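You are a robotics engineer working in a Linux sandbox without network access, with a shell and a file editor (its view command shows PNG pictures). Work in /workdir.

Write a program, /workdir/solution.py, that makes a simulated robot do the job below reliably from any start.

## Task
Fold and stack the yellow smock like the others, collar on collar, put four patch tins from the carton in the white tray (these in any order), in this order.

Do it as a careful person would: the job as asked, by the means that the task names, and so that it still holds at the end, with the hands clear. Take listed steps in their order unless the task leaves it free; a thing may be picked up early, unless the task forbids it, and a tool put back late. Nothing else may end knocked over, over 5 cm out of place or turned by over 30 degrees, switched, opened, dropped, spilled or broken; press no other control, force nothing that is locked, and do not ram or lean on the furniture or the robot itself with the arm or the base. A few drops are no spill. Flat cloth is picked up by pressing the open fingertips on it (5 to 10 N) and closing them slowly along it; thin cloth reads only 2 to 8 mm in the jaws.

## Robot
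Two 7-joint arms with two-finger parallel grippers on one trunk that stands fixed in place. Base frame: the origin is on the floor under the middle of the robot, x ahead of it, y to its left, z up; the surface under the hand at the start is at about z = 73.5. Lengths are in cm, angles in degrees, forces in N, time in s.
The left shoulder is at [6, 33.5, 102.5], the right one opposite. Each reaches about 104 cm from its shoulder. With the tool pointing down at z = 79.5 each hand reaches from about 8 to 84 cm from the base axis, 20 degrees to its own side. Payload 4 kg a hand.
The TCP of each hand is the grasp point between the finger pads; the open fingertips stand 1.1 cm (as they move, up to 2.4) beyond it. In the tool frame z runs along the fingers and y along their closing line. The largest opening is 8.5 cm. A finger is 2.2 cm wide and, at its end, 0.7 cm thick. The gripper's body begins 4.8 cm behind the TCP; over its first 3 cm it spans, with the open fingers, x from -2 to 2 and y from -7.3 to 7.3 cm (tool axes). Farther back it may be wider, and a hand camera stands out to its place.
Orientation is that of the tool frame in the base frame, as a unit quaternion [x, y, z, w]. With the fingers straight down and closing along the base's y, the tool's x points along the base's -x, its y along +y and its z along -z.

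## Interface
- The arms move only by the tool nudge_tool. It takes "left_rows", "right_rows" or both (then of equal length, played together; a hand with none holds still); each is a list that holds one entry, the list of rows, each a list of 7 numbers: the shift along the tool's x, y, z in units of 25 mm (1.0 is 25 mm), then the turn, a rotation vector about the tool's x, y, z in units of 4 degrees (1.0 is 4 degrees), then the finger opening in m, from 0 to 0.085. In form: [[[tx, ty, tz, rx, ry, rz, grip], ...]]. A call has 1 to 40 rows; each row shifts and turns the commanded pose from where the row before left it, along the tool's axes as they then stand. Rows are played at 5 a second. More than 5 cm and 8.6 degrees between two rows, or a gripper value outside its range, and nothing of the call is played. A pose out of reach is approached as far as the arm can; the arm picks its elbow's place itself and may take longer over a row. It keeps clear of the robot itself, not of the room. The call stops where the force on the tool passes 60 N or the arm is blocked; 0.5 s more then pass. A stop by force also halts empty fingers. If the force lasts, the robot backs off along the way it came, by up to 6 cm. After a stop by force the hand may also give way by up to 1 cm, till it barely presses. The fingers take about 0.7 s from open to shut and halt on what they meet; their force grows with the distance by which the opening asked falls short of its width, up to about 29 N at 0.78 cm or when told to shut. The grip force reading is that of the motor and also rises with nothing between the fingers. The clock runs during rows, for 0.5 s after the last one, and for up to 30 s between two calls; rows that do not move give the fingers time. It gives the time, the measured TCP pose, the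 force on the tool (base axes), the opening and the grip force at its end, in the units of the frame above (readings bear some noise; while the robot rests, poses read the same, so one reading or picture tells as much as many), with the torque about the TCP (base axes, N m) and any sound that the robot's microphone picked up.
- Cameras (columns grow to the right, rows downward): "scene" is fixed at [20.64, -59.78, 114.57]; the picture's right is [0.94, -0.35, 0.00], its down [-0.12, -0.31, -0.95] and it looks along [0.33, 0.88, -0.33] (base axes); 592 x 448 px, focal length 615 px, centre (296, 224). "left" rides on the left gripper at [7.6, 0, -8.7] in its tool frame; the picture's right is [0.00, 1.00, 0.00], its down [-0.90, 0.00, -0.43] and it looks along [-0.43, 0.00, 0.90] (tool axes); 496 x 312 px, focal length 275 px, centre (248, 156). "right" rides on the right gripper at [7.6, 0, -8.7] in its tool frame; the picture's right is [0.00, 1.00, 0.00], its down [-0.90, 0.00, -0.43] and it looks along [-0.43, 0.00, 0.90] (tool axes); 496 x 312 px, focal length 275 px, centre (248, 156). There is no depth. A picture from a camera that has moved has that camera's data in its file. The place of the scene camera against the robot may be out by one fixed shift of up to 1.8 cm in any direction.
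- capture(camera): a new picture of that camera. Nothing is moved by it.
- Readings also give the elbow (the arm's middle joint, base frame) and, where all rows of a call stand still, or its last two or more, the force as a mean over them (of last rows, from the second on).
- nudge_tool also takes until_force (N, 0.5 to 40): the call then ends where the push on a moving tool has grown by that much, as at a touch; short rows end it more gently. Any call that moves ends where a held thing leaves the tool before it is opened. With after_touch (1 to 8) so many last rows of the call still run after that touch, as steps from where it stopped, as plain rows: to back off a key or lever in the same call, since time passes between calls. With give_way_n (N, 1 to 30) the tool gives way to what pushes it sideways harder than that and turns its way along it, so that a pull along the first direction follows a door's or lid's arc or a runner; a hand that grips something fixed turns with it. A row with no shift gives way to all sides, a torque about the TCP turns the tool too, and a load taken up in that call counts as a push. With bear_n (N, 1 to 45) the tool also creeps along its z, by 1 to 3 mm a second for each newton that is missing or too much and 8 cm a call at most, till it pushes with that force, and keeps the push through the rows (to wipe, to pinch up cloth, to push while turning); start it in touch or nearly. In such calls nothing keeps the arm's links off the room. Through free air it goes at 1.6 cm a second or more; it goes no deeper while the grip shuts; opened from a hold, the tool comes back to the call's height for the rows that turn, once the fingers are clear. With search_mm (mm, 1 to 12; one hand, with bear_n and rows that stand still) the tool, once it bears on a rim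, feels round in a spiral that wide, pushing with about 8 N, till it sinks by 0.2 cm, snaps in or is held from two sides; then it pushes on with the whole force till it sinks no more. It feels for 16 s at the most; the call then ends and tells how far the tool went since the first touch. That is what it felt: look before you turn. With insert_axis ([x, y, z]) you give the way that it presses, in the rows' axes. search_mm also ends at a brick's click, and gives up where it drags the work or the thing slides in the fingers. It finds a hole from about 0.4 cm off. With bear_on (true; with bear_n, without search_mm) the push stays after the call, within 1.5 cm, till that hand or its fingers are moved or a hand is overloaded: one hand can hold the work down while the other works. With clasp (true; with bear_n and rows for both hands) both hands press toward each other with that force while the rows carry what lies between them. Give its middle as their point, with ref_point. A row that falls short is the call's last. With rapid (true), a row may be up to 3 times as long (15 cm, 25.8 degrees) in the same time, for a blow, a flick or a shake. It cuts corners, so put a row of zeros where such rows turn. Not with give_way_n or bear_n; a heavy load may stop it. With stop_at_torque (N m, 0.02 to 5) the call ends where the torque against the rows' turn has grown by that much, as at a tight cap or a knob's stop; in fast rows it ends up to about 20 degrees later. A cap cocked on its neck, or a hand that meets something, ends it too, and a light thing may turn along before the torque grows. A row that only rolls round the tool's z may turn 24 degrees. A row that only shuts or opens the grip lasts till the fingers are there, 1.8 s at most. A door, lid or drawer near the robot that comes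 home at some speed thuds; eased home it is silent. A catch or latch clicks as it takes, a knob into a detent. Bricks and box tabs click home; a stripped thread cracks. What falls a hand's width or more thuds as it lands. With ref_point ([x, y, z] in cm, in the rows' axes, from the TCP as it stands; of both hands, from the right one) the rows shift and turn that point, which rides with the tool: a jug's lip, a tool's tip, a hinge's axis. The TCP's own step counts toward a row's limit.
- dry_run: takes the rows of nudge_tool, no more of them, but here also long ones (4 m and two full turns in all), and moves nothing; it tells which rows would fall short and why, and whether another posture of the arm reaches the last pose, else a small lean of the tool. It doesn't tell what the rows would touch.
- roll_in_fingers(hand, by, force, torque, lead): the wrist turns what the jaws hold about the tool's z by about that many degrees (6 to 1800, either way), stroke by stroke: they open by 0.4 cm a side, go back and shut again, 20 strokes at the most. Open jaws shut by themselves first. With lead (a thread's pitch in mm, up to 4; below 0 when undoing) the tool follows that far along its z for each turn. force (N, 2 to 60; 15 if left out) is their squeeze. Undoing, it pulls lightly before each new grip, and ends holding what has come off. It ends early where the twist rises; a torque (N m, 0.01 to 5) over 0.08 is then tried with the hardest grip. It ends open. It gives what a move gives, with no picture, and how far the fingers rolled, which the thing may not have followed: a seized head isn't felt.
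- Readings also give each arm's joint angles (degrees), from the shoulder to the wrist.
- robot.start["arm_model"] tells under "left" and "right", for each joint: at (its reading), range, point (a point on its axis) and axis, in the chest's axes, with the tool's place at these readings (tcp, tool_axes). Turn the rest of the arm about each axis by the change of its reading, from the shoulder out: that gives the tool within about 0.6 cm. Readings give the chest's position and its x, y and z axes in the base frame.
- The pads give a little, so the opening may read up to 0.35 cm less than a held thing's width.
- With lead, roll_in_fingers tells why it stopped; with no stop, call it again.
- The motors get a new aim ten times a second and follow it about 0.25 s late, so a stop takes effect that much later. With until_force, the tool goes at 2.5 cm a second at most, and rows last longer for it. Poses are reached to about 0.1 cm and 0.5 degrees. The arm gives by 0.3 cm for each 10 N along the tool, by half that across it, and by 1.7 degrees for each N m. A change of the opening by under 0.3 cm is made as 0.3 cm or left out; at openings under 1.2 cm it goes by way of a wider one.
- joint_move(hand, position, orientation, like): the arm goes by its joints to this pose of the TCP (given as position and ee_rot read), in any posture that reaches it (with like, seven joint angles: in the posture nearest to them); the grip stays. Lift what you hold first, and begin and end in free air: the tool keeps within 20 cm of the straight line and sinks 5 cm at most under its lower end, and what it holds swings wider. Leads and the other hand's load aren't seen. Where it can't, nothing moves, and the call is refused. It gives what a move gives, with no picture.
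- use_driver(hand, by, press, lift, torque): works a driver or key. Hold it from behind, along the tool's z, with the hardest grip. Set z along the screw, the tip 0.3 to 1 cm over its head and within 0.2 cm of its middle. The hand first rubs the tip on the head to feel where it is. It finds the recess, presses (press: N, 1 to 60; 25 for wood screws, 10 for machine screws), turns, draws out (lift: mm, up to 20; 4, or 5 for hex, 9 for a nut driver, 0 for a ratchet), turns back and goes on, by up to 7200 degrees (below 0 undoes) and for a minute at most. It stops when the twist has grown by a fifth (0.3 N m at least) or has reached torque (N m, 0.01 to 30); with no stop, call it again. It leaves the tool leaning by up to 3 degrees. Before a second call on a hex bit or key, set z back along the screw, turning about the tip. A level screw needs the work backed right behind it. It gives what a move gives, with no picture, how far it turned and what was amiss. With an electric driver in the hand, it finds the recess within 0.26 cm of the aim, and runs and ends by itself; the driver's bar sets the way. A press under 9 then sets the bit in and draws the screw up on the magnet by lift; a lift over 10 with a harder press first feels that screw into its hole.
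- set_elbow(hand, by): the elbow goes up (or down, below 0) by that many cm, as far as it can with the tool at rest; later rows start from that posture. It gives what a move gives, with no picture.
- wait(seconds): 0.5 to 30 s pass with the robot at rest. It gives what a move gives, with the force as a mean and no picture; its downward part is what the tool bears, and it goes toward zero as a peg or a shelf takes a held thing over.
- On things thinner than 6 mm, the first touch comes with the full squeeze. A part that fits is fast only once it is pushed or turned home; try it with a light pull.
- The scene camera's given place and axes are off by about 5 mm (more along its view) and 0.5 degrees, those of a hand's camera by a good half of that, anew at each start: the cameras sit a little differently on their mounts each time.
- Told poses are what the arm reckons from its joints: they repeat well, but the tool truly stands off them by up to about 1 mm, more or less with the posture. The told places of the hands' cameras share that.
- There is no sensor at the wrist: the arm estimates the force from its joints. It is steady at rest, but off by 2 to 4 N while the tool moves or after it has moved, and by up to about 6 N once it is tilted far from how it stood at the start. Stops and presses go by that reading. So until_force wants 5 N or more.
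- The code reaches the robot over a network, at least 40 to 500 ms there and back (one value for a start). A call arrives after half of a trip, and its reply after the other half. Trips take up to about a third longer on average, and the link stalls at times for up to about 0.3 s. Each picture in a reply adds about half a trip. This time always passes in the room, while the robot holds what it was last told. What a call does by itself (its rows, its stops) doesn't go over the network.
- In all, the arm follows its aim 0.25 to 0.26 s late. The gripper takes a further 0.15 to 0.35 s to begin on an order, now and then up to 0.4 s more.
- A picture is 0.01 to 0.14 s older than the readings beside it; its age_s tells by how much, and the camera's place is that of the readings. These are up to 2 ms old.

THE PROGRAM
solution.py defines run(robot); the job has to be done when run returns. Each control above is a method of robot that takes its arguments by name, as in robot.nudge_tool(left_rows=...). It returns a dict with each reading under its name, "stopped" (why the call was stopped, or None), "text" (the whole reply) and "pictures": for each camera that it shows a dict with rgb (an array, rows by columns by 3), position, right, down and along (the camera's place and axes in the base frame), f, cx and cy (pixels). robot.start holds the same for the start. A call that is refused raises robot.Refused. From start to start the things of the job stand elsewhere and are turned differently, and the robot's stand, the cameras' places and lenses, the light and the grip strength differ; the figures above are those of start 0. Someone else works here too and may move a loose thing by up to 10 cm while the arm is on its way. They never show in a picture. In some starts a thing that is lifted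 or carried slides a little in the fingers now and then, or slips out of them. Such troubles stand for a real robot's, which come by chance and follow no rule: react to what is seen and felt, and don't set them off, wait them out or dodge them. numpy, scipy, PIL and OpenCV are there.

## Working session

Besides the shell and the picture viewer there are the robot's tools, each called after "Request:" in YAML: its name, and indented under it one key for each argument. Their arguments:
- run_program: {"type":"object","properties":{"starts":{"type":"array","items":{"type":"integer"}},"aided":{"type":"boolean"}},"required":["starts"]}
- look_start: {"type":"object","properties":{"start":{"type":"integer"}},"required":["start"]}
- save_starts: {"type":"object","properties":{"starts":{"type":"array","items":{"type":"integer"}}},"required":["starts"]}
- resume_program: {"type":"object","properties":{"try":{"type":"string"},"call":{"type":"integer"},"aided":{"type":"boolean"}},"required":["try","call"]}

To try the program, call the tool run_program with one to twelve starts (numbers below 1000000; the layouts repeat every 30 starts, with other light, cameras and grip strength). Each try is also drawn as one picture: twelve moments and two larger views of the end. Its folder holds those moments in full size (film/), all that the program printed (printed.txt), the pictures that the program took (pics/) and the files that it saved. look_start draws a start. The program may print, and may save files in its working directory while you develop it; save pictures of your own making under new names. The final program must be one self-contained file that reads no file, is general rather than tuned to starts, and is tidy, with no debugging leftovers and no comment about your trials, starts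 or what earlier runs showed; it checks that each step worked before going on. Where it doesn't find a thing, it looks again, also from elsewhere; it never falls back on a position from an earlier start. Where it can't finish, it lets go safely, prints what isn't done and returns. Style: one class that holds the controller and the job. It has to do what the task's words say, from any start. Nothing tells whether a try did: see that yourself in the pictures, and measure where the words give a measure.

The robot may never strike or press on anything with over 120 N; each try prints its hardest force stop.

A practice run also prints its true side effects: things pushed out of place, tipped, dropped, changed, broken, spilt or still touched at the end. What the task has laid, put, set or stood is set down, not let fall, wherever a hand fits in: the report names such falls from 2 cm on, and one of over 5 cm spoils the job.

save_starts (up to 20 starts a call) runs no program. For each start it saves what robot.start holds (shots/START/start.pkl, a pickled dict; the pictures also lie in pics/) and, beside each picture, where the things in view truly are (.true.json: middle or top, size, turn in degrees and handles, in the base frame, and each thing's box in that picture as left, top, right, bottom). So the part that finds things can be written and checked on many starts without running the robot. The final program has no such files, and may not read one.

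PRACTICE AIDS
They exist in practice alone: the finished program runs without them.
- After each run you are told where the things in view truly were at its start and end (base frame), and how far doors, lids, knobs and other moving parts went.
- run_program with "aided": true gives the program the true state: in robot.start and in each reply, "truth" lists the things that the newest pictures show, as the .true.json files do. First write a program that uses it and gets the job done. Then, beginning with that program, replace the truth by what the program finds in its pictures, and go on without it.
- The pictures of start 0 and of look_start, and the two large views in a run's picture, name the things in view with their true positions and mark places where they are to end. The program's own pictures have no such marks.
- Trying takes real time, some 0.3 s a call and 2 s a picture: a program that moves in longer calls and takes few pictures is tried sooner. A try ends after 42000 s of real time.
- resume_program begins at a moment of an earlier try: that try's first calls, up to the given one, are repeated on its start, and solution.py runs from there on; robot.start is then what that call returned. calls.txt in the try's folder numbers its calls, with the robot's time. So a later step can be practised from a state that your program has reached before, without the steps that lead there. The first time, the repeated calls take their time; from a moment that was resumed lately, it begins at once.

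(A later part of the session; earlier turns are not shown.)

View /workdir/view/m.png

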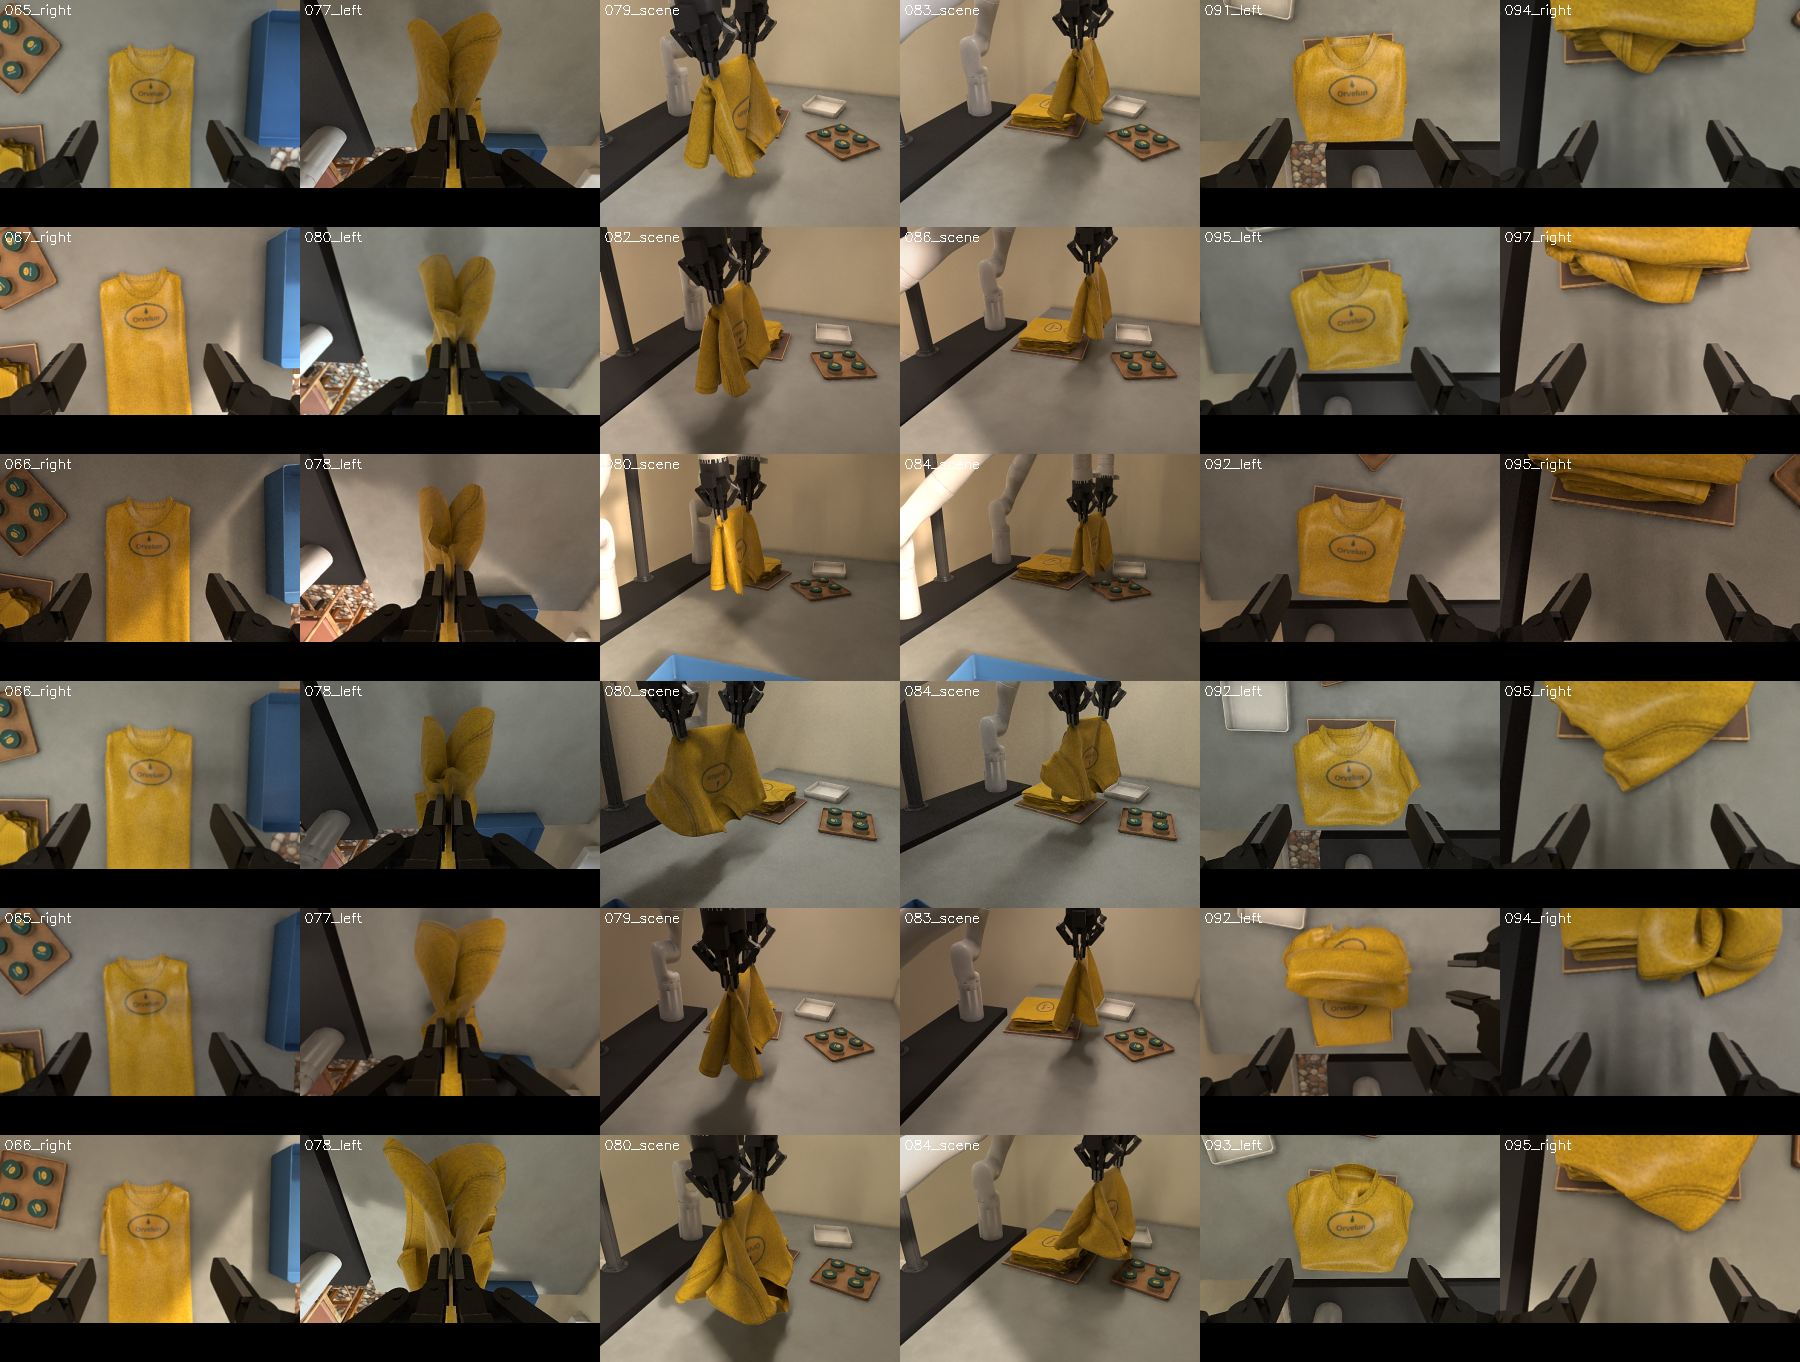

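```bash
cd /workdir; ls; ls dev; wc -l dev/*.py; ls runs
```

```text
dev
pics
runs
shots
solution.py
start0
view
am.py
base.py
dbg.py
e1.py
e2.py
e3.py
ext.py
h0.py
h1.py
keys.py
kin.py
main.py
mk.sh
mont.py
summ.py
summ.txt
t_clear.py
t_col.py
t_kin.py
top.py
    1 dev/am.py
   75 dev/base.py
   49 dev/dbg.py
   16 dev/e1.py
   25 dev/e2.py
   52 dev/e3.py
   85 dev/ext.py
   21 dev/h0.py
   28 dev/h1.py
    1 dev/keys.py
   32 dev/kin.py
  409 dev/main.py
   16 dev/mont.py
   16 dev/summ.py
   30 dev/t_clear.py
   27 dev/t_col.py
   20 dev/t_kin.py
   19 dev/top.py
  922 total
002_start1
004_start0
005_start1
006_start1
006_start2
006_start25
007_start12
007_start2
007_start25
007_start8
008_start1
008_start12
008_start13
008_start16
008_start2
008_start25
008_start26
008_start7
```

```bash
cd /workdir; cat dev/main.py
```

```text
"""Fold the smock, stack it on its pile, then move four tins from the carton to the tray."""
import math

import cv2
import numpy as np
from scipy import ndimage
from scipy.optimize import least_squares
from scipy.spatial import cKDTree
from scipy.spatial.transform import Rotation as Rot

HANDS = ("left", "right")
SIDE = {"left": 1, "right": -1}
TABLE = 73.5
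WIDE = 8.5

# The table is mapped from above on a grid of CELL cm.
CELL = 0.25
GRID = np.dstack(np.meshgrid(np.arange(12, 100, CELL), np.arange(-65, 85, CELL), indexing="ij"))


class Failure(Exception):
    """A step could not be done."""


def unit(angle):
    return np.array([math.cos(math.radians(angle)), math.sin(math.radians(angle))])


def heading(vector):
    return math.degrees(math.atan2(vector[1], vector[0]))


def wrap(angle):
    return (angle + 180) % 360 - 180


def tool(yaw, lean=0.0, toward=0.0):
    """Fingers down, closing across the heading yaw, their tips swung by lean toward a heading."""
    swing = Rot.from_rotvec(np.r_[unit(toward - 90), 0] * math.radians(lean))
    return swing * Rot.from_euler("z", yaw, degrees=True) * Rot.from_quat([0, 1, 0, 0])


def tip_length(opening):
    """How far the fingertips stand beyond the TCP."""
    return math.sqrt(32.66 - (opening / 2 - 0.55) ** 2) - 3.29


def tips_at(xy, z, rot, opening=0.6):
    """TCP position that has the fingertips over xy with their lowest corner at z."""
    axes = rot.as_matrix()
    corner = abs(axes[2, 0]) * 1.1 + abs(axes[2, 1]) * (opening / 2 + 0.7)
    return np.array([xy[0], xy[1], z + corner]) - axes[:, 2] * tip_length(opening)


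class Frame:
    """A place and heading on the table: u runs along the heading, v to its left."""

    def __init__(self, origin, angle):
        self.origin, self.angle = np.array(origin, float), float(angle)
        self.axes = np.array([unit(angle), unit(angle + 90)])

    def world(self, uv):
        return self.origin + np.asarray(uv) @ self.axes

    def local(self, xy):
        return (np.asarray(xy) - self.origin) @ self.axes.T


class Job:
    def __init__(self, robot):
        self.robot = robot
        self.state = robot.start
        self.model = robot.start["arm_model"]
        self.chest = np.array(robot.start["chest position"])
        self.grip = {hand: WIDE for hand in HANDS}

    # ---------------------------------------------------------------- arms

    def position(self, hand):
        return np.array(self.state[hand + "_position"])

    def rotation(self, hand):
        return Rot.from_quat(self.state[hand + "_ee_rot"])

    def forward(self, hand, joints):
        """TCP, tool axes, and a point and the axis of each joint, at these joint angles."""
        model = self.model[hand]
        turn, shift, points, axes = np.eye(3), self.chest.copy(), [], []
        steps = Rot.from_rotvec(np.array(model["axis"]) * np.radians(joints - model["at"])[:, None]).as_matrix()
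        for point, axis, step in zip(np.array(model["point"]), np.array(model["axis"]), steps):
            points.append(turn @ point + shift)
            axes.append(turn @ axis)
            shift, turn = shift + turn @ (point - step @ point), turn @ step
        return turn @ model["tcp"] + shift, turn @ np.array(model["tool_axes"]).T, np.array(points), np.array(axes)

    def posture(self, hand, position, rot, swing=0.0):
        """Joint angles for a pose, the elbow up and swung outward by swing; and what they miss it by."""
        low, high = np.array(self.model[hand]["range"]).T + [[3], [-3]]
        bearing = heading(position[:2] - self.model[hand]["point"][1][:2])
        roll = wrap(SIDE[hand] * (bearing - heading(rot.apply([1, 0, 0]))))
        joints = np.array([-SIDE[hand] * bearing - swing, 35, -1.5 * swing, 80, 0, 60, np.clip(roll, -165, 165)])
        ease = np.array([0.05, 1, 1, 1, 1, 1, 1])
        for _ in range(80):
            tcp, axes, points, spins = self.forward(hand, joints)
            miss = np.r_[position - tcp, 30 * (rot * Rot.from_matrix(axes).inv()).as_rotvec()]
            if np.abs(miss).max() < 0.03:
                break
            slope = np.vstack([np.cross(spins, tcp - points).T, 30 * spins.T]) * ease
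            change = ease * np.degrees(slope.T @ np.linalg.solve(slope @ slope.T + 4 * np.eye(6), miss))
            joints = np.clip(joints + change * min(1, 15 / np.abs(change).max()), low, high)
        return joints, np.abs(miss).max()

    def jump(self, hand, position, rot, swing=0.0):
        """Go to a pose by the joints, which also settles the arm's posture."""
        position = np.array(position, float)
        joints, _ = self.posture(hand, position, rot, swing)
        self.state = self.robot.joint_move(hand=hand, position=position.tolist(),
                                           orientation=rot.as_quat().tolist(), like=joints.tolist())

    def rows(self, ways, step, turn):
        """Rows that take the hands together through waypoints (position, rotation, opening; None keeps)."""
        now = {hand: (self.position(hand), self.rotation(hand), self.grip[hand]) for hand in ways}
        rows = {hand: [] for hand in ways}
        for goals in zip(*ways.values()):
            legs, count = {}, 1
            for hand, goal in zip(ways, goals):
                (p0, r0, _), goal = now[hand], tuple(goal) + (None,) * (3 - len(goal))
                now[hand] = p1, r1, opening = tuple(old if new is None else new for old, new in zip(now[hand], goal))
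                legs[hand] = shift, spin, _, _ = np.subtract(p1, p0), (r0.inv() * r1).as_rotvec(), r0, opening
                count = max(count, math.ceil(np.linalg.norm(shift) / step - 0.01),
                            math.ceil(math.degrees(np.linalg.norm(spin)) / turn))
            for hand, (shift, spin, r0, opening) in legs.items():
                for i in range(count):
                    along = (r0 * Rot.from_rotvec(spin * i / count)).inv().apply(shift / count)
                    rows[hand].append(np.r_[along / 2.5, np.degrees(spin) / count / 4, opening / 100].tolist())
        return rows

    def move(self, ways, step=4.5, turn=8.0, **options):
        """Play waypoints; tells whether the hands got to the last one."""
        rows = self.rows(ways, step, turn)
        for first in range(0, len(next(iter(rows.values()))), 40):
            part = {hand + "_rows": [rows[hand][first:first + 40]] for hand in rows}
            self.state = self.robot.nudge_tool(**part, **options)
            for hand in rows:
                self.grip[hand] = round(part[hand + "_rows"][0][-1][6] * 100, 3)
            if self.state["stopped"] or "out of reach" in self.state["text"]:
                return False
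        return True

    # ---------------------------------------------------------------- seeing

    def picture(self, camera):
        return self.robot.capture(camera=camera)["pictures"][camera]

    @staticmethod
    def balanced(picture):
        """The picture's colours with the grey table made neutral."""
        rgb = cv2.GaussianBlur(picture["rgb"].astype(np.float32), (0, 0), 0.7) + 3
        plain = (rgb.min(2) > 0.7 * rgb.max(2)) & (rgb.max(2) > 55)
        if plain.mean() < 0.02:
            return rgb
        return rgb / np.median((rgb / rgb.mean(2, keepdims=True))[plain], axis=0)

    @staticmethod
    def unhidden(picture):
        """The part of a hand camera's picture that the open fingers leave free."""
        free = np.ones(picture["rgb"].shape[:2], np.float32)
        finger = np.array([[-0.325, 0.15], [-0.43, 0.15], [-0.58, 0.24], [-0.75, 0.42], [-1, 0.48], [-1, 0.7],
                           [-0.43, 0.7], [-0.325, 0.33]])
        for side in (1, -1):
            corners = finger * [side, 1] * picture["f"] + [picture["cx"], picture["cy"]]
            cv2.fillPoly(free, [corners.round().astype(np.int32)], 0)
        return free

    def top_view(self, pictures, z):
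        """Colours of the plane at height z on the grid, each cell from the picture that sees it most steeply."""
        colours, best = np.ones(GRID.shape[:2] + (3,), np.float32), np.zeros(GRID.shape[:2])
        for picture in pictures:
            ray = np.dstack([GRID, np.full(GRID.shape[:2], z)]) - picture["position"]
            depth = np.maximum(ray @ picture["along"], 1e-3)
            col, row = ((picture[middle] - 0.5 + picture["f"] * (ray @ picture[axis]) / depth).astype(np.float32)
                        for middle, axis in (("cx", "right"), ("cy", "down")))
            seen = cv2.remap(self.unhidden(picture), col, row, cv2.INTER_LINEAR) > 0.99
            steep = seen * -ray[..., 2] / np.linalg.norm(ray, axis=2)
            better = steep > best
            colours[better] = cv2.remap(self.balanced(picture), col, row, cv2.INTER_LINEAR)[better]
            best = np.maximum(best, steep)
        return colours, best > 0

    @staticmethod
    def yellow(colours):
        red, green, blue = np.moveaxis(colours, -1, 0)
        return (green - blue > 0.25 * red) & (green - blue > 0.55 * (red - blue)) & (red > 0.9 * green)

    def cloths(self, pictures, z):
        """Masks of the yellow cloths on the plane at z, largest first, and of what is in sight."""
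        colours, seen = self.top_view(pictures, z)
        mask = ndimage.binary_fill_holes(ndimage.binary_closing(self.yellow(colours), iterations=2))
        labels, count = ndimage.label(ndimage.binary_opening(mask, iterations=2))
        parts = [labels == i for i in range(1, count + 1)]
        return sorted((p for p in parts if p.sum() * CELL ** 2 > 150), key=np.sum, reverse=True), seen

    @staticmethod
    def outline(mask):
        contours, _ = cv2.findContours(mask.astype(np.uint8), cv2.RETR_EXTERNAL, cv2.CHAIN_APPROX_NONE)
        cols, rows = max(contours, key=len)[:, 0].T
        return ndimage.gaussian_filter1d(GRID[rows, cols], 1.5, axis=0, mode="wrap")

    def mirror_frame(self, mask, angles):
        """The cloth's axis of symmetry, sought among these headings."""
        edge, middle = self.outline(mask), GRID[mask].mean(0)
        tree = cKDTree(edge)

        def frame(fit):
            return Frame(middle + unit(fit[0] + 90) * fit[1], fit[0])

        def gaps(fit):
            return tree.query(frame(fit).world(frame(fit).local(edge[::2]) * [1, -1]))[0]

        first = min(angles, key=lambda angle: gaps([angle, 0]).mean())
        return frame(least_squares(gaps, [first, 0], loss="soft_l1", f_scale=0.4, diff_step=None, x_scale=[2, 1]).x)

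    @staticmethod
    def span(points, axis, low, high):
        """Typical least and greatest coordinate along axis, over a band of the other coordinate."""
        bands = [points[np.abs(points[:, 1 - axis] - at) < 0.3, axis] for at in np.linspace(low, high, 12)]
        bands = [band for band in bands if len(band)]
        if not bands:
            raise Failure("the cloth is not where it should be")
        return np.median([band.min() for band in bands]), np.median([band.max() for band in bands])

    def logo(self, picture, near, z):
        """Direction in which the camera sees the middle of the dark oval nearest to a place, or None."""
        rgb = self.balanced(picture)
        cloth = self.yellow(rgb)
        inside = ndimage.binary_fill_holes(ndimage.binary_closing(cloth, iterations=3))
        red = rgb[..., 0]
        ink = inside & (red < 0.75 * cv2.medianBlur(np.clip(red, 0, 255).astype(np.uint8), 21))
        ovals = ndimage.binary_opening(ndimage.binary_fill_holes(ndimage.binary_dilation(ink)), iterations=6)
        labels, count = ndimage.label(ovals)
        found = []
        for i in range(1, count + 1):
            rays = self.rays(picture, *np.nonzero(labels == i))
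            spots = picture["position"][:2] + rays[:, :2] * (z - picture["position"][2]) / rays[:, 2:]
            area = cv2.contourArea(cv2.convexHull(spots.astype(np.float32)))
            if 30 < area < 140:
                found.append(cv2.fitEllipse(cv2.convexHull(spots.astype(np.float32)))[0])
        found = [spot for spot in found if np.linalg.norm(np.subtract(spot, near)) < 12]
        return np.r_[found[0], z] - picture["position"] if len(found) == 1 else None

    @staticmethod
    def rays(picture, rows, cols):
        return (picture["along"] + np.outer(cols + 0.5 - picture["cx"], picture["right"]) / picture["f"]
                + np.outer(rows + 0.5 - picture["cy"], picture["down"]) / picture["f"])

    def look(self, places):
        """Pictures from above; places holds each hand's list of (x, y, z, lean)."""
        pictures = {hand: [] for hand in places}
        for spots in zip(*places.values()):
            self.move({hand: [(spot[:3], tool(180, spot[3]), WIDE)] for hand, spot in zip(places, spots)})
            for hand in places:
                pictures[hand].append(self.picture(hand))
        return pictures

    def survey(self):
        """Bring both arms into their working posture and take in the whole table."""
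        for hand in HANDS:
            self.move({hand: [(np.r_[self.position(hand)[:2], 108],)]})
        self.jump("left", (42, 36, 112), tool(180, 5))
        self.jump("right", (42, -12, 112), tool(180, 5))
        return self.look({"left": [(42, 36, 112, 5), (62, 36, 112, 22)], "right": [(42, -12, 112, 5), (60, -12, 112, 22)]})

    def measure_smock(self, pictures):
        """Learn the outline of the smock as it lies open; its frame runs from the hem's middle to the collar."""
        parts, _ = self.cloths(pictures, TABLE + 0.6)
        if not parts or parts[0].sum() * CELL ** 2 < 1200:
            raise Failure("no open smock in sight")
        frame = self.mirror_frame(parts[0], range(0, 180, 2))
        cells = frame.local(GRID[parts[0]])
        if cells[np.abs(cells[:, 1]) > 0.9 * cells[:, 1].max(), 0].mean() < 0:
            frame, cells = Frame(frame.origin, wrap(frame.angle + 180)), -cells
        self.smock = Frame(frame.world([self.span(cells, 0, -12, 12)[0], 0]), frame.angle)
        self.body = self.smock.local(GRID[parts[0]])
        self.shape = self.smock.local(self.outline(parts[0]))
        self.length = self.body[:, 0].max()

    def measure_pile(self, pictures, near):
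        """The top garment of the pile; its frame runs from the middle of its fold to the collar."""
        parts, _ = self.cloths(pictures, self.pile_top - 0.5)
        parts = [p for p in parts if np.linalg.norm(GRID[p].mean(0) - near) < 18]
        if not parts:
            raise Failure("no pile in sight")
        mask = parts[-1]
        angle = cv2.minAreaRect(GRID[mask].astype(np.float32))[2]
        frame = self.mirror_frame(mask, [angle + quarter + d for quarter in (0, 90) for d in range(-6, 7)])
        cells = frame.local(GRID[mask])
        low, high = cells[:, 0].min(), cells[:, 0].max()
        if (cells[:, 0] > high - 2.5).sum() > (cells[:, 0] < low + 2.5).sum():
            frame, cells = Frame(frame.origin, frame.angle + 180), -cells
        fold, (right, left) = self.span(cells, 0, -8, 8)[0], self.span(cells, 1, -8, 6)
        self.pile = Frame(frame.world([fold, (left + right) / 2]), wrap(frame.angle))
        self.pile_size = np.array([cells[:, 0].max() - fold, left - right]) + CELL

    def find_pile(self, pictures):
        parts, _ = self.cloths(pictures, TABLE + 6)
        middles = [GRID[p].mean(0) for p in parts]
        middles = [m for m in middles if np.linalg.norm(m - self.smock.world([self.length / 2, 0])) > 25]
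        if not middles:
            raise Failure("no pile in sight")
        x, y = middles[0]
        views = self.look({"left": [(x + 12, y + 10, 108, 5), (x + 12, y - 10, 108, 5), (x + 5, y, 113, 12)]})["left"]
        rays = [self.logo(view, middles[0], TABLE + 6) for view in views[:2]]
        self.pile_top = TABLE + 7
        if all(ray is not None for ray in rays):
            reach = np.linalg.lstsq(np.c_[rays[0], -rays[1]], views[1]["position"] - views[0]["position"])[0]
            self.pile_top = views[0]["position"][2] + reach[0] * rays[0][2]
        self.measure_pile(views[2:], middles[0])

    def track_smock(self, guess, kept):
        """Look at the smock again and fit the part of its outline that is still unfolded; gives its cells."""
        y = guess.world([self.length / 2, 0])[1]
        self.move({"left": [(self.position("left") + [0, 0, 8],), ((42, y + 42, 108), tool(180, 5), WIDE)],
                   "right": [(self.position("right") + [0, 0, 8],), ((60, y, 110), tool(180, 22), WIDE)]})
        pictures = self.look({"right": [(60, y, 110, 22), (40, y, 110, 5)]})["right"]
        parts, _ = self.cloths(pictures, TABLE + 0.8)
        middle = guess.world([self.length / 2, 0])
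        parts = [p for p in parts if np.linalg.norm(GRID[p].mean(0) - middle) < 18]
        if not parts:
            raise Failure("the smock is not in sight")
        tree, points = cKDTree(self.outline(parts[0])), self.shape[kept]
        fits = [least_squares(lambda fit: tree.query(Frame(fit[:2], fit[2]).world(points))[0],
                              np.r_[guess.world([0, off]), guess.angle], loss="soft_l1", f_scale=0.3)
                for off in (-4, 0, 4)]
        best = min(fits, key=lambda fit: fit.cost)
        self.smock, self.misfit = Frame(best.x[:2], best.x[2]), best.fun.mean()
        return self.smock.local(GRID[parts[0]])

    # ---------------------------------------------------------------- cloth

    def pinch(self, spots, rots, surface, opening=4.0):
        """Press the open fingertips of both hands on the cloth and close them along it."""
        def above(height):
            return {hand: [(tips_at(spots[hand], surface + height, rots[hand], opening), rots[hand], opening)]
                    for hand in spots}

        self.move(above(1.3))
        self.move(above(-0.6), step=0.5, until_force=5)
        self.move({hand: [(None, None, opening / 2), (None, None, 0)] for hand in spots}, bear_n=7)

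    def release(self, away):
        self.move({hand: [(None, None, 3.0), (self.position(hand) + np.r_[away, 4],)] for hand in HANDS})

    def crease_ends(self, side, v):
        """Where to pinch the lengthwise crease at v: near the hem and near the shoulder."""
        shoulder = self.span(self.body, 0, side * v - 0.5, side * v + 0.5)[1]
        return np.array([[2.5, side * v], [shoulder - 2.8, side * v]])

    def fold_side(self, side, v, drag):
        """Lift the crease till the side hangs from it, then lay it down outward so that the side goes under."""
        near, far = self.smock.world(self.crease_ends(side, v))
        angle, out = self.smock.angle, side * self.smock.axes[1]
        spots = {"left": near, "right": far}
        rots = {"left": tool(180 + angle), "right": tool(180 + angle, 15, angle)}
        swing = float(np.clip(-2 * (min(far[1] + drag * out[1], far[1] - 20 * out[1]) + 6), 0, 32))
        self.jump("right", tips_at(far, TABLE + 12, rots["right"]), rots["right"], swing)
        self.jump("left", tips_at(near, TABLE + 12, rots["left"]), rots["left"])
        self.pinch(spots, rots, TABLE + 0.2)

        def path(points):
            return {hand: [(tips_at(spots[hand] + out * s, TABLE + h, rots[hand]), rots[hand]) for s, h in points]
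                    for hand in HANDS}

        self.move(path(self.LIFT), step=3)
        self.peek()
        self.move(path(self.LAY[:1]), step=self.PACE)
        self.peek()
        self.move(path(self.LAY[1:] + [(drag, 0.9)]), step=self.PACE)
        self.release(out * 2)
        return Frame(self.smock.origin + out * (drag + 1.5), angle)

    def stack(self, u, right, left):
        """Lift the strip by its middle, so that it hangs in half, and draw it down onto the pile."""
        frame, pile = self.smock, self.pile
        across = {"left": left - 2.2, "right": right + 2.2}
        spots = {hand: frame.world([u, across[hand]]) for hand in HANDS}
        rots = {hand: tool(frame.angle - 90) for hand in HANDS}
        for hand in ("left", "right"):
            self.jump(hand, tips_at(spots[hand], TABLE + 12, rots[hand]), rots[hand])
        self.pinch(spots, rots, TABLE + 0.6, self.BITE)
        half = (across["left"] - across["right"]) / 2
        hang = self.length - u

        def over_pile(hand, along, height, lean):
            rot = tool(pile.angle - 90, *lean[hand])
            return tips_at(pile.world([along, SIDE[hand] * half]), self.pile_top + height, rot), rot

        apart = {"left": (8, -90), "right": (12, 90)}
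        back = {"left": (22, -135), "right": (12, 90)}
        self.move({hand: [(tips_at(spots[hand], TABLE + 8, rots[hand]),),
                          (tips_at(spots[hand], self.pile_top + hang + 2, rots[hand]), tool(frame.angle - 90, *apart[hand]))]
                   for hand in HANDS}, step=3)
        self.peek()
        self.move({hand: [over_pile(hand, hang + 6, hang + 2, apart), over_pile(hand, hang + 6, hang - 5, apart)]
                   for hand in HANDS}, step=3.5)
        self.peek()
        self.move({hand: [over_pile(hand, hang - 6, hang - 7, apart), over_pile(hand, 6, 4.5, back),
                          over_pile(hand, 2, 2.5, back)] for hand in HANDS}, step=2.5)
        self.peek()
        self.release(-pile.axes[0] * 1.5)
```

```bash
cd /workdir; cat dev/dbg.py dev/mk.sh dev/h1.py dev/mont.py dev/top.py
```

```text
import time, pickle
class Dbg(Job):
    LIFT = [(-1, 3), (-16, 19)]
    LAY = [(-10, 13), (-3, 3.5)]
    PACE = 2.5
    BITE = 4.5

    def move(self, ways, **kw):
        t, c = time.time(), self.state["clock"]
        ok = super().move(ways, **kw)
        L = self.state
        self.log(f"[{L['clock']:.1f} +{L['clock']-c:.1f}s real {time.time()-t:.0f}]", *[f"{h[0]}{np.round(L[h+'_position'],1).tolist()} F{L[h+'_contact_force']} o{L[h+'_opening']} J{np.round(L[h+'_joint angles']).astype(int).tolist()}" for h in ways])
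        if not ok and "until_force" not in kw:
            print("SHORT", L["clock"], L["stopped"], *[l[:230] for l in L["text"].split("\n") if "reach" in l])
        return ok

    def jump(self, hand, *a, **k):
        c = self.state["clock"]
        super().jump(hand, *a, **k)
        self.log("jump", hand, round(self.state["clock"] - c, 1), self.state[hand + "_joint angles"], self.state["stopped"])

    def log(self, *a):
        with open("log.txt", "a") as f:
            print(*a, file=f)

    def picture(self, cam):
        r = self.robot.capture(camera=cam)
        t = r.get("truth") or []
        for x in (t["things"] if isinstance(t, dict) else t):
            if x["name"] == "yellow rain smock":
                self.true = x
        return r["pictures"][cam]

    def tell(self, tag):
        x = getattr(self, "true", None)
        if x:
            c = self.smock.local(np.array(x["own_corners"] + [x["neck"]])[:, :2])
            print(tag, "TRUE hem,hem,sl,sl,neck", np.round(c, 1).tolist(), "top", x["top_z"])

    def peek(self):
        for c in ("left", "right", "scene"):
            self.picture(c)
        self.log("peek", self.state["clock"], getattr(self, "true", None))

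def which(robot, table):
    key = np.array(robot.start["pictures"]["scene"]["position"])
    return min(table, key=lambda k: np.linalg.norm(KEYS[k] - key))
#!/bin/bash
cd /workdir
python3 - <<'P' > dev/keys.py
import pickle,glob
print("KEYS =",{int(f.split('/')[1]):pickle.load(open(f,'rb'))['pictures']['scene']['position'].tolist() for f in glob.glob('shots/*/start.pkl')})
P
sed '/^def run(robot)/,$d' dev/main.py | cat - dev/dbg.py dev/keys.py $1 > solution.py
python3 -c "import solution"
VAR = {1: ((-16,19), [(-10,13),(-3,3.5)], 2.5, 4.5), 2: ((-19,17), [(-13,13),(-3,3)], 2.5, 4.5), 7: ((-19,19), [(-14,13),(-3,3)], 2.5, 3.5),
       12: ((-16,20), [(-16,16),(-8,8),(-2,2.5)], 2.5, 5.5), 13: ((-22,17), [(-12,12),(-2,2.5)], 2.5, 4.5), 16: ((-17,17), [(-9,14),(-3,4)], 4.5, 4.5),
       25: ((-14,22), [(-17,17),(-3,3)], 2.5, 5.5), 26: ((-19,19), [(-12,14),(-6,6),(-2,2)], 1.8, 3.5)}
def run(robot):
    j = Dbg(robot)
    a, j.LAY, j.PACE, j.BITE = VAR[which(robot, VAR)]
    j.LIFT = [(-1, 3), a]
    p = j.survey()
    j.measure_smock(p["right"] + p["left"])
    j.find_pile(p["left"])
    W = j.pile_size[1] + 0.6
    side = 1 if j.smock.origin[1] < -5 else -1
    g = j.fold_side(side, W / 2 + 0.3, 3)
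    cells = j.track_smock(g, side * j.shape[:, 1] < W / 2 - 3)
    e = [j.span(cells * [1, side], 1, a, a + 8)[1] for a in (2, 18, 34)]
    print("fold1 v", round(W / 2 + .3, 1), "edge", np.round(e, 1), "shift", g.local(j.smock.origin).round(1), round(j.smock.angle - g.angle, 1), "fit", round(j.misfit, 2)); j.tell("f1")
    v = W - np.mean(e) + 0.3
    g = j.fold_side(-side, v, 0)
    cells = j.track_smock(g, np.abs(j.shape[:, 1]) < 8)
    e = np.array([j.span(cells, 1, a, a + 8) for a in (2, 18, 34)])
    print("fold2 v", round(v, 1), "edges", e.round(1).tolist(), "shift", g.local(j.smock.origin).round(1), round(j.smock.angle - g.angle, 1), "fit", round(j.misfit, 2)); j.tell("f2")
    j.stack(24.0, *e[1])
    c = j.pile.world([12, 0])
    j.move({"left": [(j.position("left") + [0, 0, 8],), ((c[0] + 5, c[1] + 12, 110), tool(225, 5), WIDE)], "right": [(j.position("right") + [0, 0, 8],), ((45, c[1] - 35, 100), tool(270, 10, 90), WIDE)]})
    j.look({"left": [(c[0] + 5, c[1], 113, 12)]})
    j.move({"right": [((c[0], c[1] - 24, 88), tool(270, 35, 90))]})
    j.picture("right"); j.picture("scene")
    j.smock = j.pile; j.tell("end")
import sys,cv2,numpy as np,os
def mont(files,out,cols=3,w=496):
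    ims=[]
    for f in files:
        im=cv2.imread(f) if isinstance(f,str) else f
        im=cv2.resize(im,(w,int(im.shape[0]*w/im.shape[1])),interpolation=cv2.INTER_AREA if w<im.shape[1] else cv2.INTER_CUBIC)
        if isinstance(f,str): cv2.putText(im,os.path.basename(f)[:-4],(4,14),0,0.45,(255,255,255),1)
        ims.append(im)
    rows=[]
    for i in range(0,len(ims),cols):
        r=ims[i:i+cols];H=max(a.shape[0] for a in r)
        r=[np.pad(a,((0,H-a.shape[0]),(0,0),(0,0))) for a in r]+[np.zeros((H,w,3),np.uint8)]*(cols-len(r))
        rows.append(np.hstack(r))
    cv2.imwrite(out,np.vstack(rows))
if __name__=='__main__':
    mont(sys.argv[3:],'view/m.png',int(sys.argv[1]),int(sys.argv[2]))
import json,cv2,numpy as np,sys
def load(f):
    p=json.load(open(f[:-4]+'.json'));p={k:np.array(v) if isinstance(v,list) else v for k,v in p.items()}
    p['rgb']=cv2.imread(f)[...,::-1].copy();return p
def top(p,z=74,box=(10,95,-60,70),s=8,grid=True):
    xs=np.arange(box[1],box[0],-1/s);ys=np.arange(box[3],box[2],-1/s)
    X,Y=np.meshgrid(xs,ys,indexing='ij');D=np.dstack([X,Y,0*X+z])-p['position']
    w=D@p['along'];w=np.where(w>1,w,1e-6)
    u=p['cx']+p['f']*(D@p['right'])/w-.5;v=p['cy']+p['f']*(D@p['down'])/w-.5
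    im=cv2.remap(p['rgb'],u.astype('f4'),v.astype('f4'),cv2.INTER_CUBIC)[...,::-1].copy()
    if grid:
        for x in range(-100,150,10):
            for y in range(-100,100,10):
                cv2.drawMarker(im,(int((box[3]-y)*s),int((box[1]-x)*s)),(255,0,255),0,5)
            cv2.putText(im,str(x),(0,int((box[1]-x)*s)+4),0,.4,(255,255,255))
        for y in range(-100,100,10):cv2.putText(im,str(y),(int((box[3]-y)*s)-8,12),0,.4,(255,255,255))
    return im
if __name__=='__main__':
    cv2.imwrite('view/m.png',np.hstack([top(load(f),float(sys.argv[1]),eval(sys.argv[2]),float(sys.argv[3])) for f in sys.argv[4:]]))
```

View /workdir/start0/pics/000_scene.png

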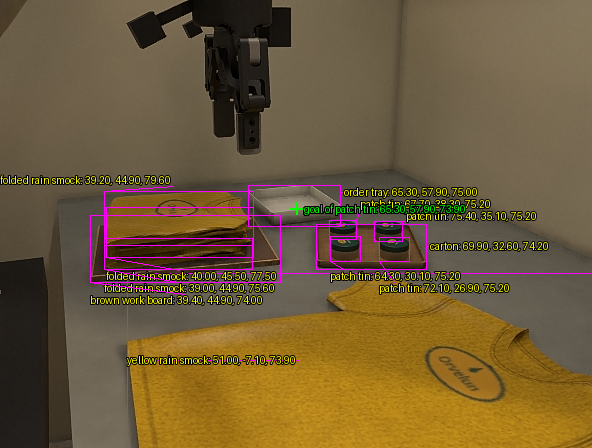

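```bash
cd /workdir; ls runs/008_start12 runs/008_start12/pics runs/008_start12/film; cat runs/008_start12/calls.txt | head -90; cat shots/0/pics/000_scene.true.json | head -120; nproc; free -g
```

```text
runs/008_start12:
calls.txt
film
film.png
log.txt
pics
printed.txt
solution.py

runs/008_start12/film:
00_0s.png
01_20s.png
02_38s.png
03_52s.png
04_57s.png
05_69s.png
06_89s.png
07_101s.png
08_119s.png
09_133s.png
10_152s.png
11_153s.png

runs/008_start12/pics:
000_left.json
000_left.png
000_right.json
000_right.png
000_scene.json
000_scene.png
008_left.json
008_left.png
009_right.json
009_right.png
011_left.json
011_left.png
012_right.json
012_right.png
015_left.json
015_left.png
017_left.json
017_left.png
020_left.json
020_left.png
030_left.json
030_left.png
031_right.json
031_right.png
032_scene.json
032_scene.png
034_left.json
034_left.png
035_right.json
035_right.png
036_scene.json
036_scene.png
042_right.json
042_right.png
045_right.json
045_right.png
054_left.json
054_left.png
055_right.json
055_right.png
056_scene.json
056_scene.png
058_left.json
058_left.png
059_right.json
059_right.png
060_scene.json
060_scene.png
066_right.json
066_right.png
068_right.json
068_right.png
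078_left.json
078_left.png
079_right.json
079_right.png
080_scene.json
080_scene.png
082_left.json
082_left.png
083_right.json
083_right.png
084_scene.json
084_scene.png
086_left.json
086_left.png
087_right.json
087_right.png
088_scene.json
088_scene.png
092_left.json
092_left.png
095_right.json
095_right.png
096_scene.json
096_scene.png
1 1.2 s nudge_tool
2 2.1 s nudge_tool
3 10.4 s joint_move
4 20.1 s joint_move
5 21.0 s nudge_tool
6 21.2 s capture
7 21.5 s capture
8 24.0 s nudge_tool
9 24.2 s capture
10 24.6 s capture
11 27.2 s nudge_tool
12 27.4 s capture
13 30.0 s nudge_tool
14 30.2 s capture
15 32.4 s nudge_tool
16 32.6 s capture
17 37.6 s joint_move
18 41.4 s joint_move
19 43.4 s nudge_tool
20 45.0 s nudge_tool
21 52.0 s nudge_tool
22 54.5 s nudge_tool
23 54.7 s capture
24 55.0 s capture
25 55.3 s capture
26 56.5 s nudge_tool
27 56.6 s capture
28 57.0 s capture
29 57.3 s capture
30 60.5 s nudge_tool
31 62.8 s nudge_tool
32 66.4 s nudge_tool
33 67.3 s nudge_tool
34 67.5 s capture
35 69.3 s nudge_tool
36 69.6 s capture
37 73.4 s joint_move
38 78.0 s joint_move
39 79.8 s nudge_tool
40 81.5 s nudge_tool
41 84.8 s nudge_tool
42 88.1 s nudge_tool
43 88.3 s capture
44 88.6 s capture
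45 88.9 s capture
46 90.9 s nudge_tool
47 91.1 s capture
48 91.4 s capture
49 91.7 s capture
50 94.8 s nudge_tool
51 96.6 s nudge_tool
52 100.8 s nudge_tool
53 101.7 s nudge_tool
54 101.9 s capture
55 103.8 s nudge_tool
56 103.9 s capture
57 111.1 s joint_move
58 119.1 s joint_move
59 120.4 s nudge_tool
60 122.2 s nudge_tool
61 129.3 s nudge_tool
62 132.4 s nudge_tool
63 132.6 s capture
64 132.9 s capture
65 133.2 s capture
66 137.2 s nudge_tool
67 137.4 s capture
68 137.7 s capture
69 138.0 s capture
70 142.0 s nudge_tool
71 142.2 s capture
72 142.5 s capture
73 142.8 s capture
74 144.6 s nudge_tool
75 148.1 s nudge_tool
76 149.9 s nudge_tool
77 150.2 s capture
78 152.1 s nudge_tool
79 152.3 s capture
80 152.7 s capture
{"time_s": 0.0, "things": [{"name": "yellow rain smock", "centre": [51.0, -7.1, 73.9], "corners": [[64.9, 19.4, 74.5], [26.1, 12.6, 74.2], [24.1, -23.1, 74.7], [61.8, -34.9, 74.5]], "top_z": 75.6, "own_corners": [[26.1, 12.6, 74.2], [24.1, -23.1, 74.7], [61.8, -34.9, 74.5], [64.9, 19.4, 74.5]], "lies_open": 1.0, "neck": [73.3, -8.3, 73.7], "box": [127, 273, 592, 448]}, {"name": "patch tin", "centre": [75.4, 35.1, 75.2], "size": [5.0, 5.0, 2.6], "yaw": 61.0, "tilt": 0, "foot_top_z": [73.9, 76.5], "box": [374, 221, 402, 241]}, {"name": "white tray", "top": [65.3, 57.9, 73.9], "size": [16.2, 14.2], "yaw": -90.0}, {"name": "patch tin", "centre": [64.3, 30.1, 75.2], "size": [5.0, 5.0, 2.6], "yaw": 84.0, "tilt": 0, "foot_top_z": [73.9, 76.5], "box": [330, 236, 360, 261]}, {"name": "patch tin", "centre": [72.1, 26.9, 75.2], "size": [5.0, 5.0, 2.6], "yaw": 38.0, "tilt": 0, "foot_top_z": [73.9, 76.5], "box": [379, 237, 409, 261]}, {"name": "patch tin", "centre": [67.7, 38.3, 75.2], "size": [5.0, 5.0, 2.6], "yaw": 107.0, "tilt": 0, "foot_top_z": [73.9, 76.5], "box":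 [329, 220, 356, 239]}, {"name": "folded rain smock", "centre": [39.2, 44.9, 79.6], "size": [22.9, 25.7, 2.0], "yaw": -97.0, "tilt": 0, "foot_top_z": [78.6, 80.6], "box": [104, 191, 253, 245]}, {"name": "folded rain smock", "centre": [40.0, 45.5, 77.5], "size": [22.9, 25.7, 2.0], "yaw": -96.0, "tilt": 0, "foot_top_z": [76.3, 78.8], "box": [106, 207, 253, 257]}, {"name": "order tray", "centre": [65.3, 57.9, 75.0], "size": [17.0, 15.0, 3.0], "yaw": -90.0, "tilt": 0, "foot_top_z": [73.5, 76.5], "box": [248, 185, 340, 226]}, {"name": "folded rain smock", "centre": [39.0, 44.9, 75.6], "size": [22.9, 25.7, 2.0], "yaw": -98.0, "tilt": 0, "foot_top_z": [74.6, 76.6], "box": [104, 238, 252, 269]}, {"name": "brown work board", "centre": [39.4, 44.9, 74.0], "size": [25.0, 30.0, 1.1], "yaw": -97.0, "tilt": 0, "foot_top_z": [73.5, 74.6], "box": [90, 215, 280, 282]}, {"name": "carton", "centre": [69.9, 32.6, 74.2], "size": [19.0, 18.0, 1.4], "yaw": 68.0, "tilt": 0, "foot_top_z": [73.5, 74.9], "box": [316, 224, 426, 269]}]}2
               total        used        free      shared  buff/cache   available
Mem:               3           0           3           0           0           3
Swap:              0           0           0
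```

```bash
cd /workdir; P=runs/008_start12/pics; python3 dev/mont.py 3 496 $P/066_right.png $P/068_right.png $P/080_scene.png $P/078_left.png $P/079_right.png $P/084_scene.png $P/088_scene.png $P/092_left.png $P/095_right.png; cat runs/008_start12/printed.txt
```

```text
fold1 v 11.7 edge [12.1 11.6 11.8] shift [ 0.4 -0.8] 1.0 fit 0.17
f1 TRUE hem,hem,sl,sl,neck [[0.4, 8.2], [0.4, -18.0], [38.6, -27.2], [34.9, 10.0], [48.4, -0.1]] top 76.4
fold2 v 11.1 edges [[-11.4, 12.9], [-11.2, 12.5], [-11.1, 12.3]] shift [-0.1  0. ] -0.4 fit 0.22
f2 TRUE hem,hem,sl,sl,neck [[0.4, 9.6], [1.1, -6.3], [36.6, -0.6], [34.9, 11.8], [48.5, 0.0]] top 76.5
end TRUE hem,hem,sl,sl,neck [[20.5, 11.6], [21.2, -8.5], [14.7, 1.8], [16.7, 3.4], [24.1, -0.3]] top 84.5
```

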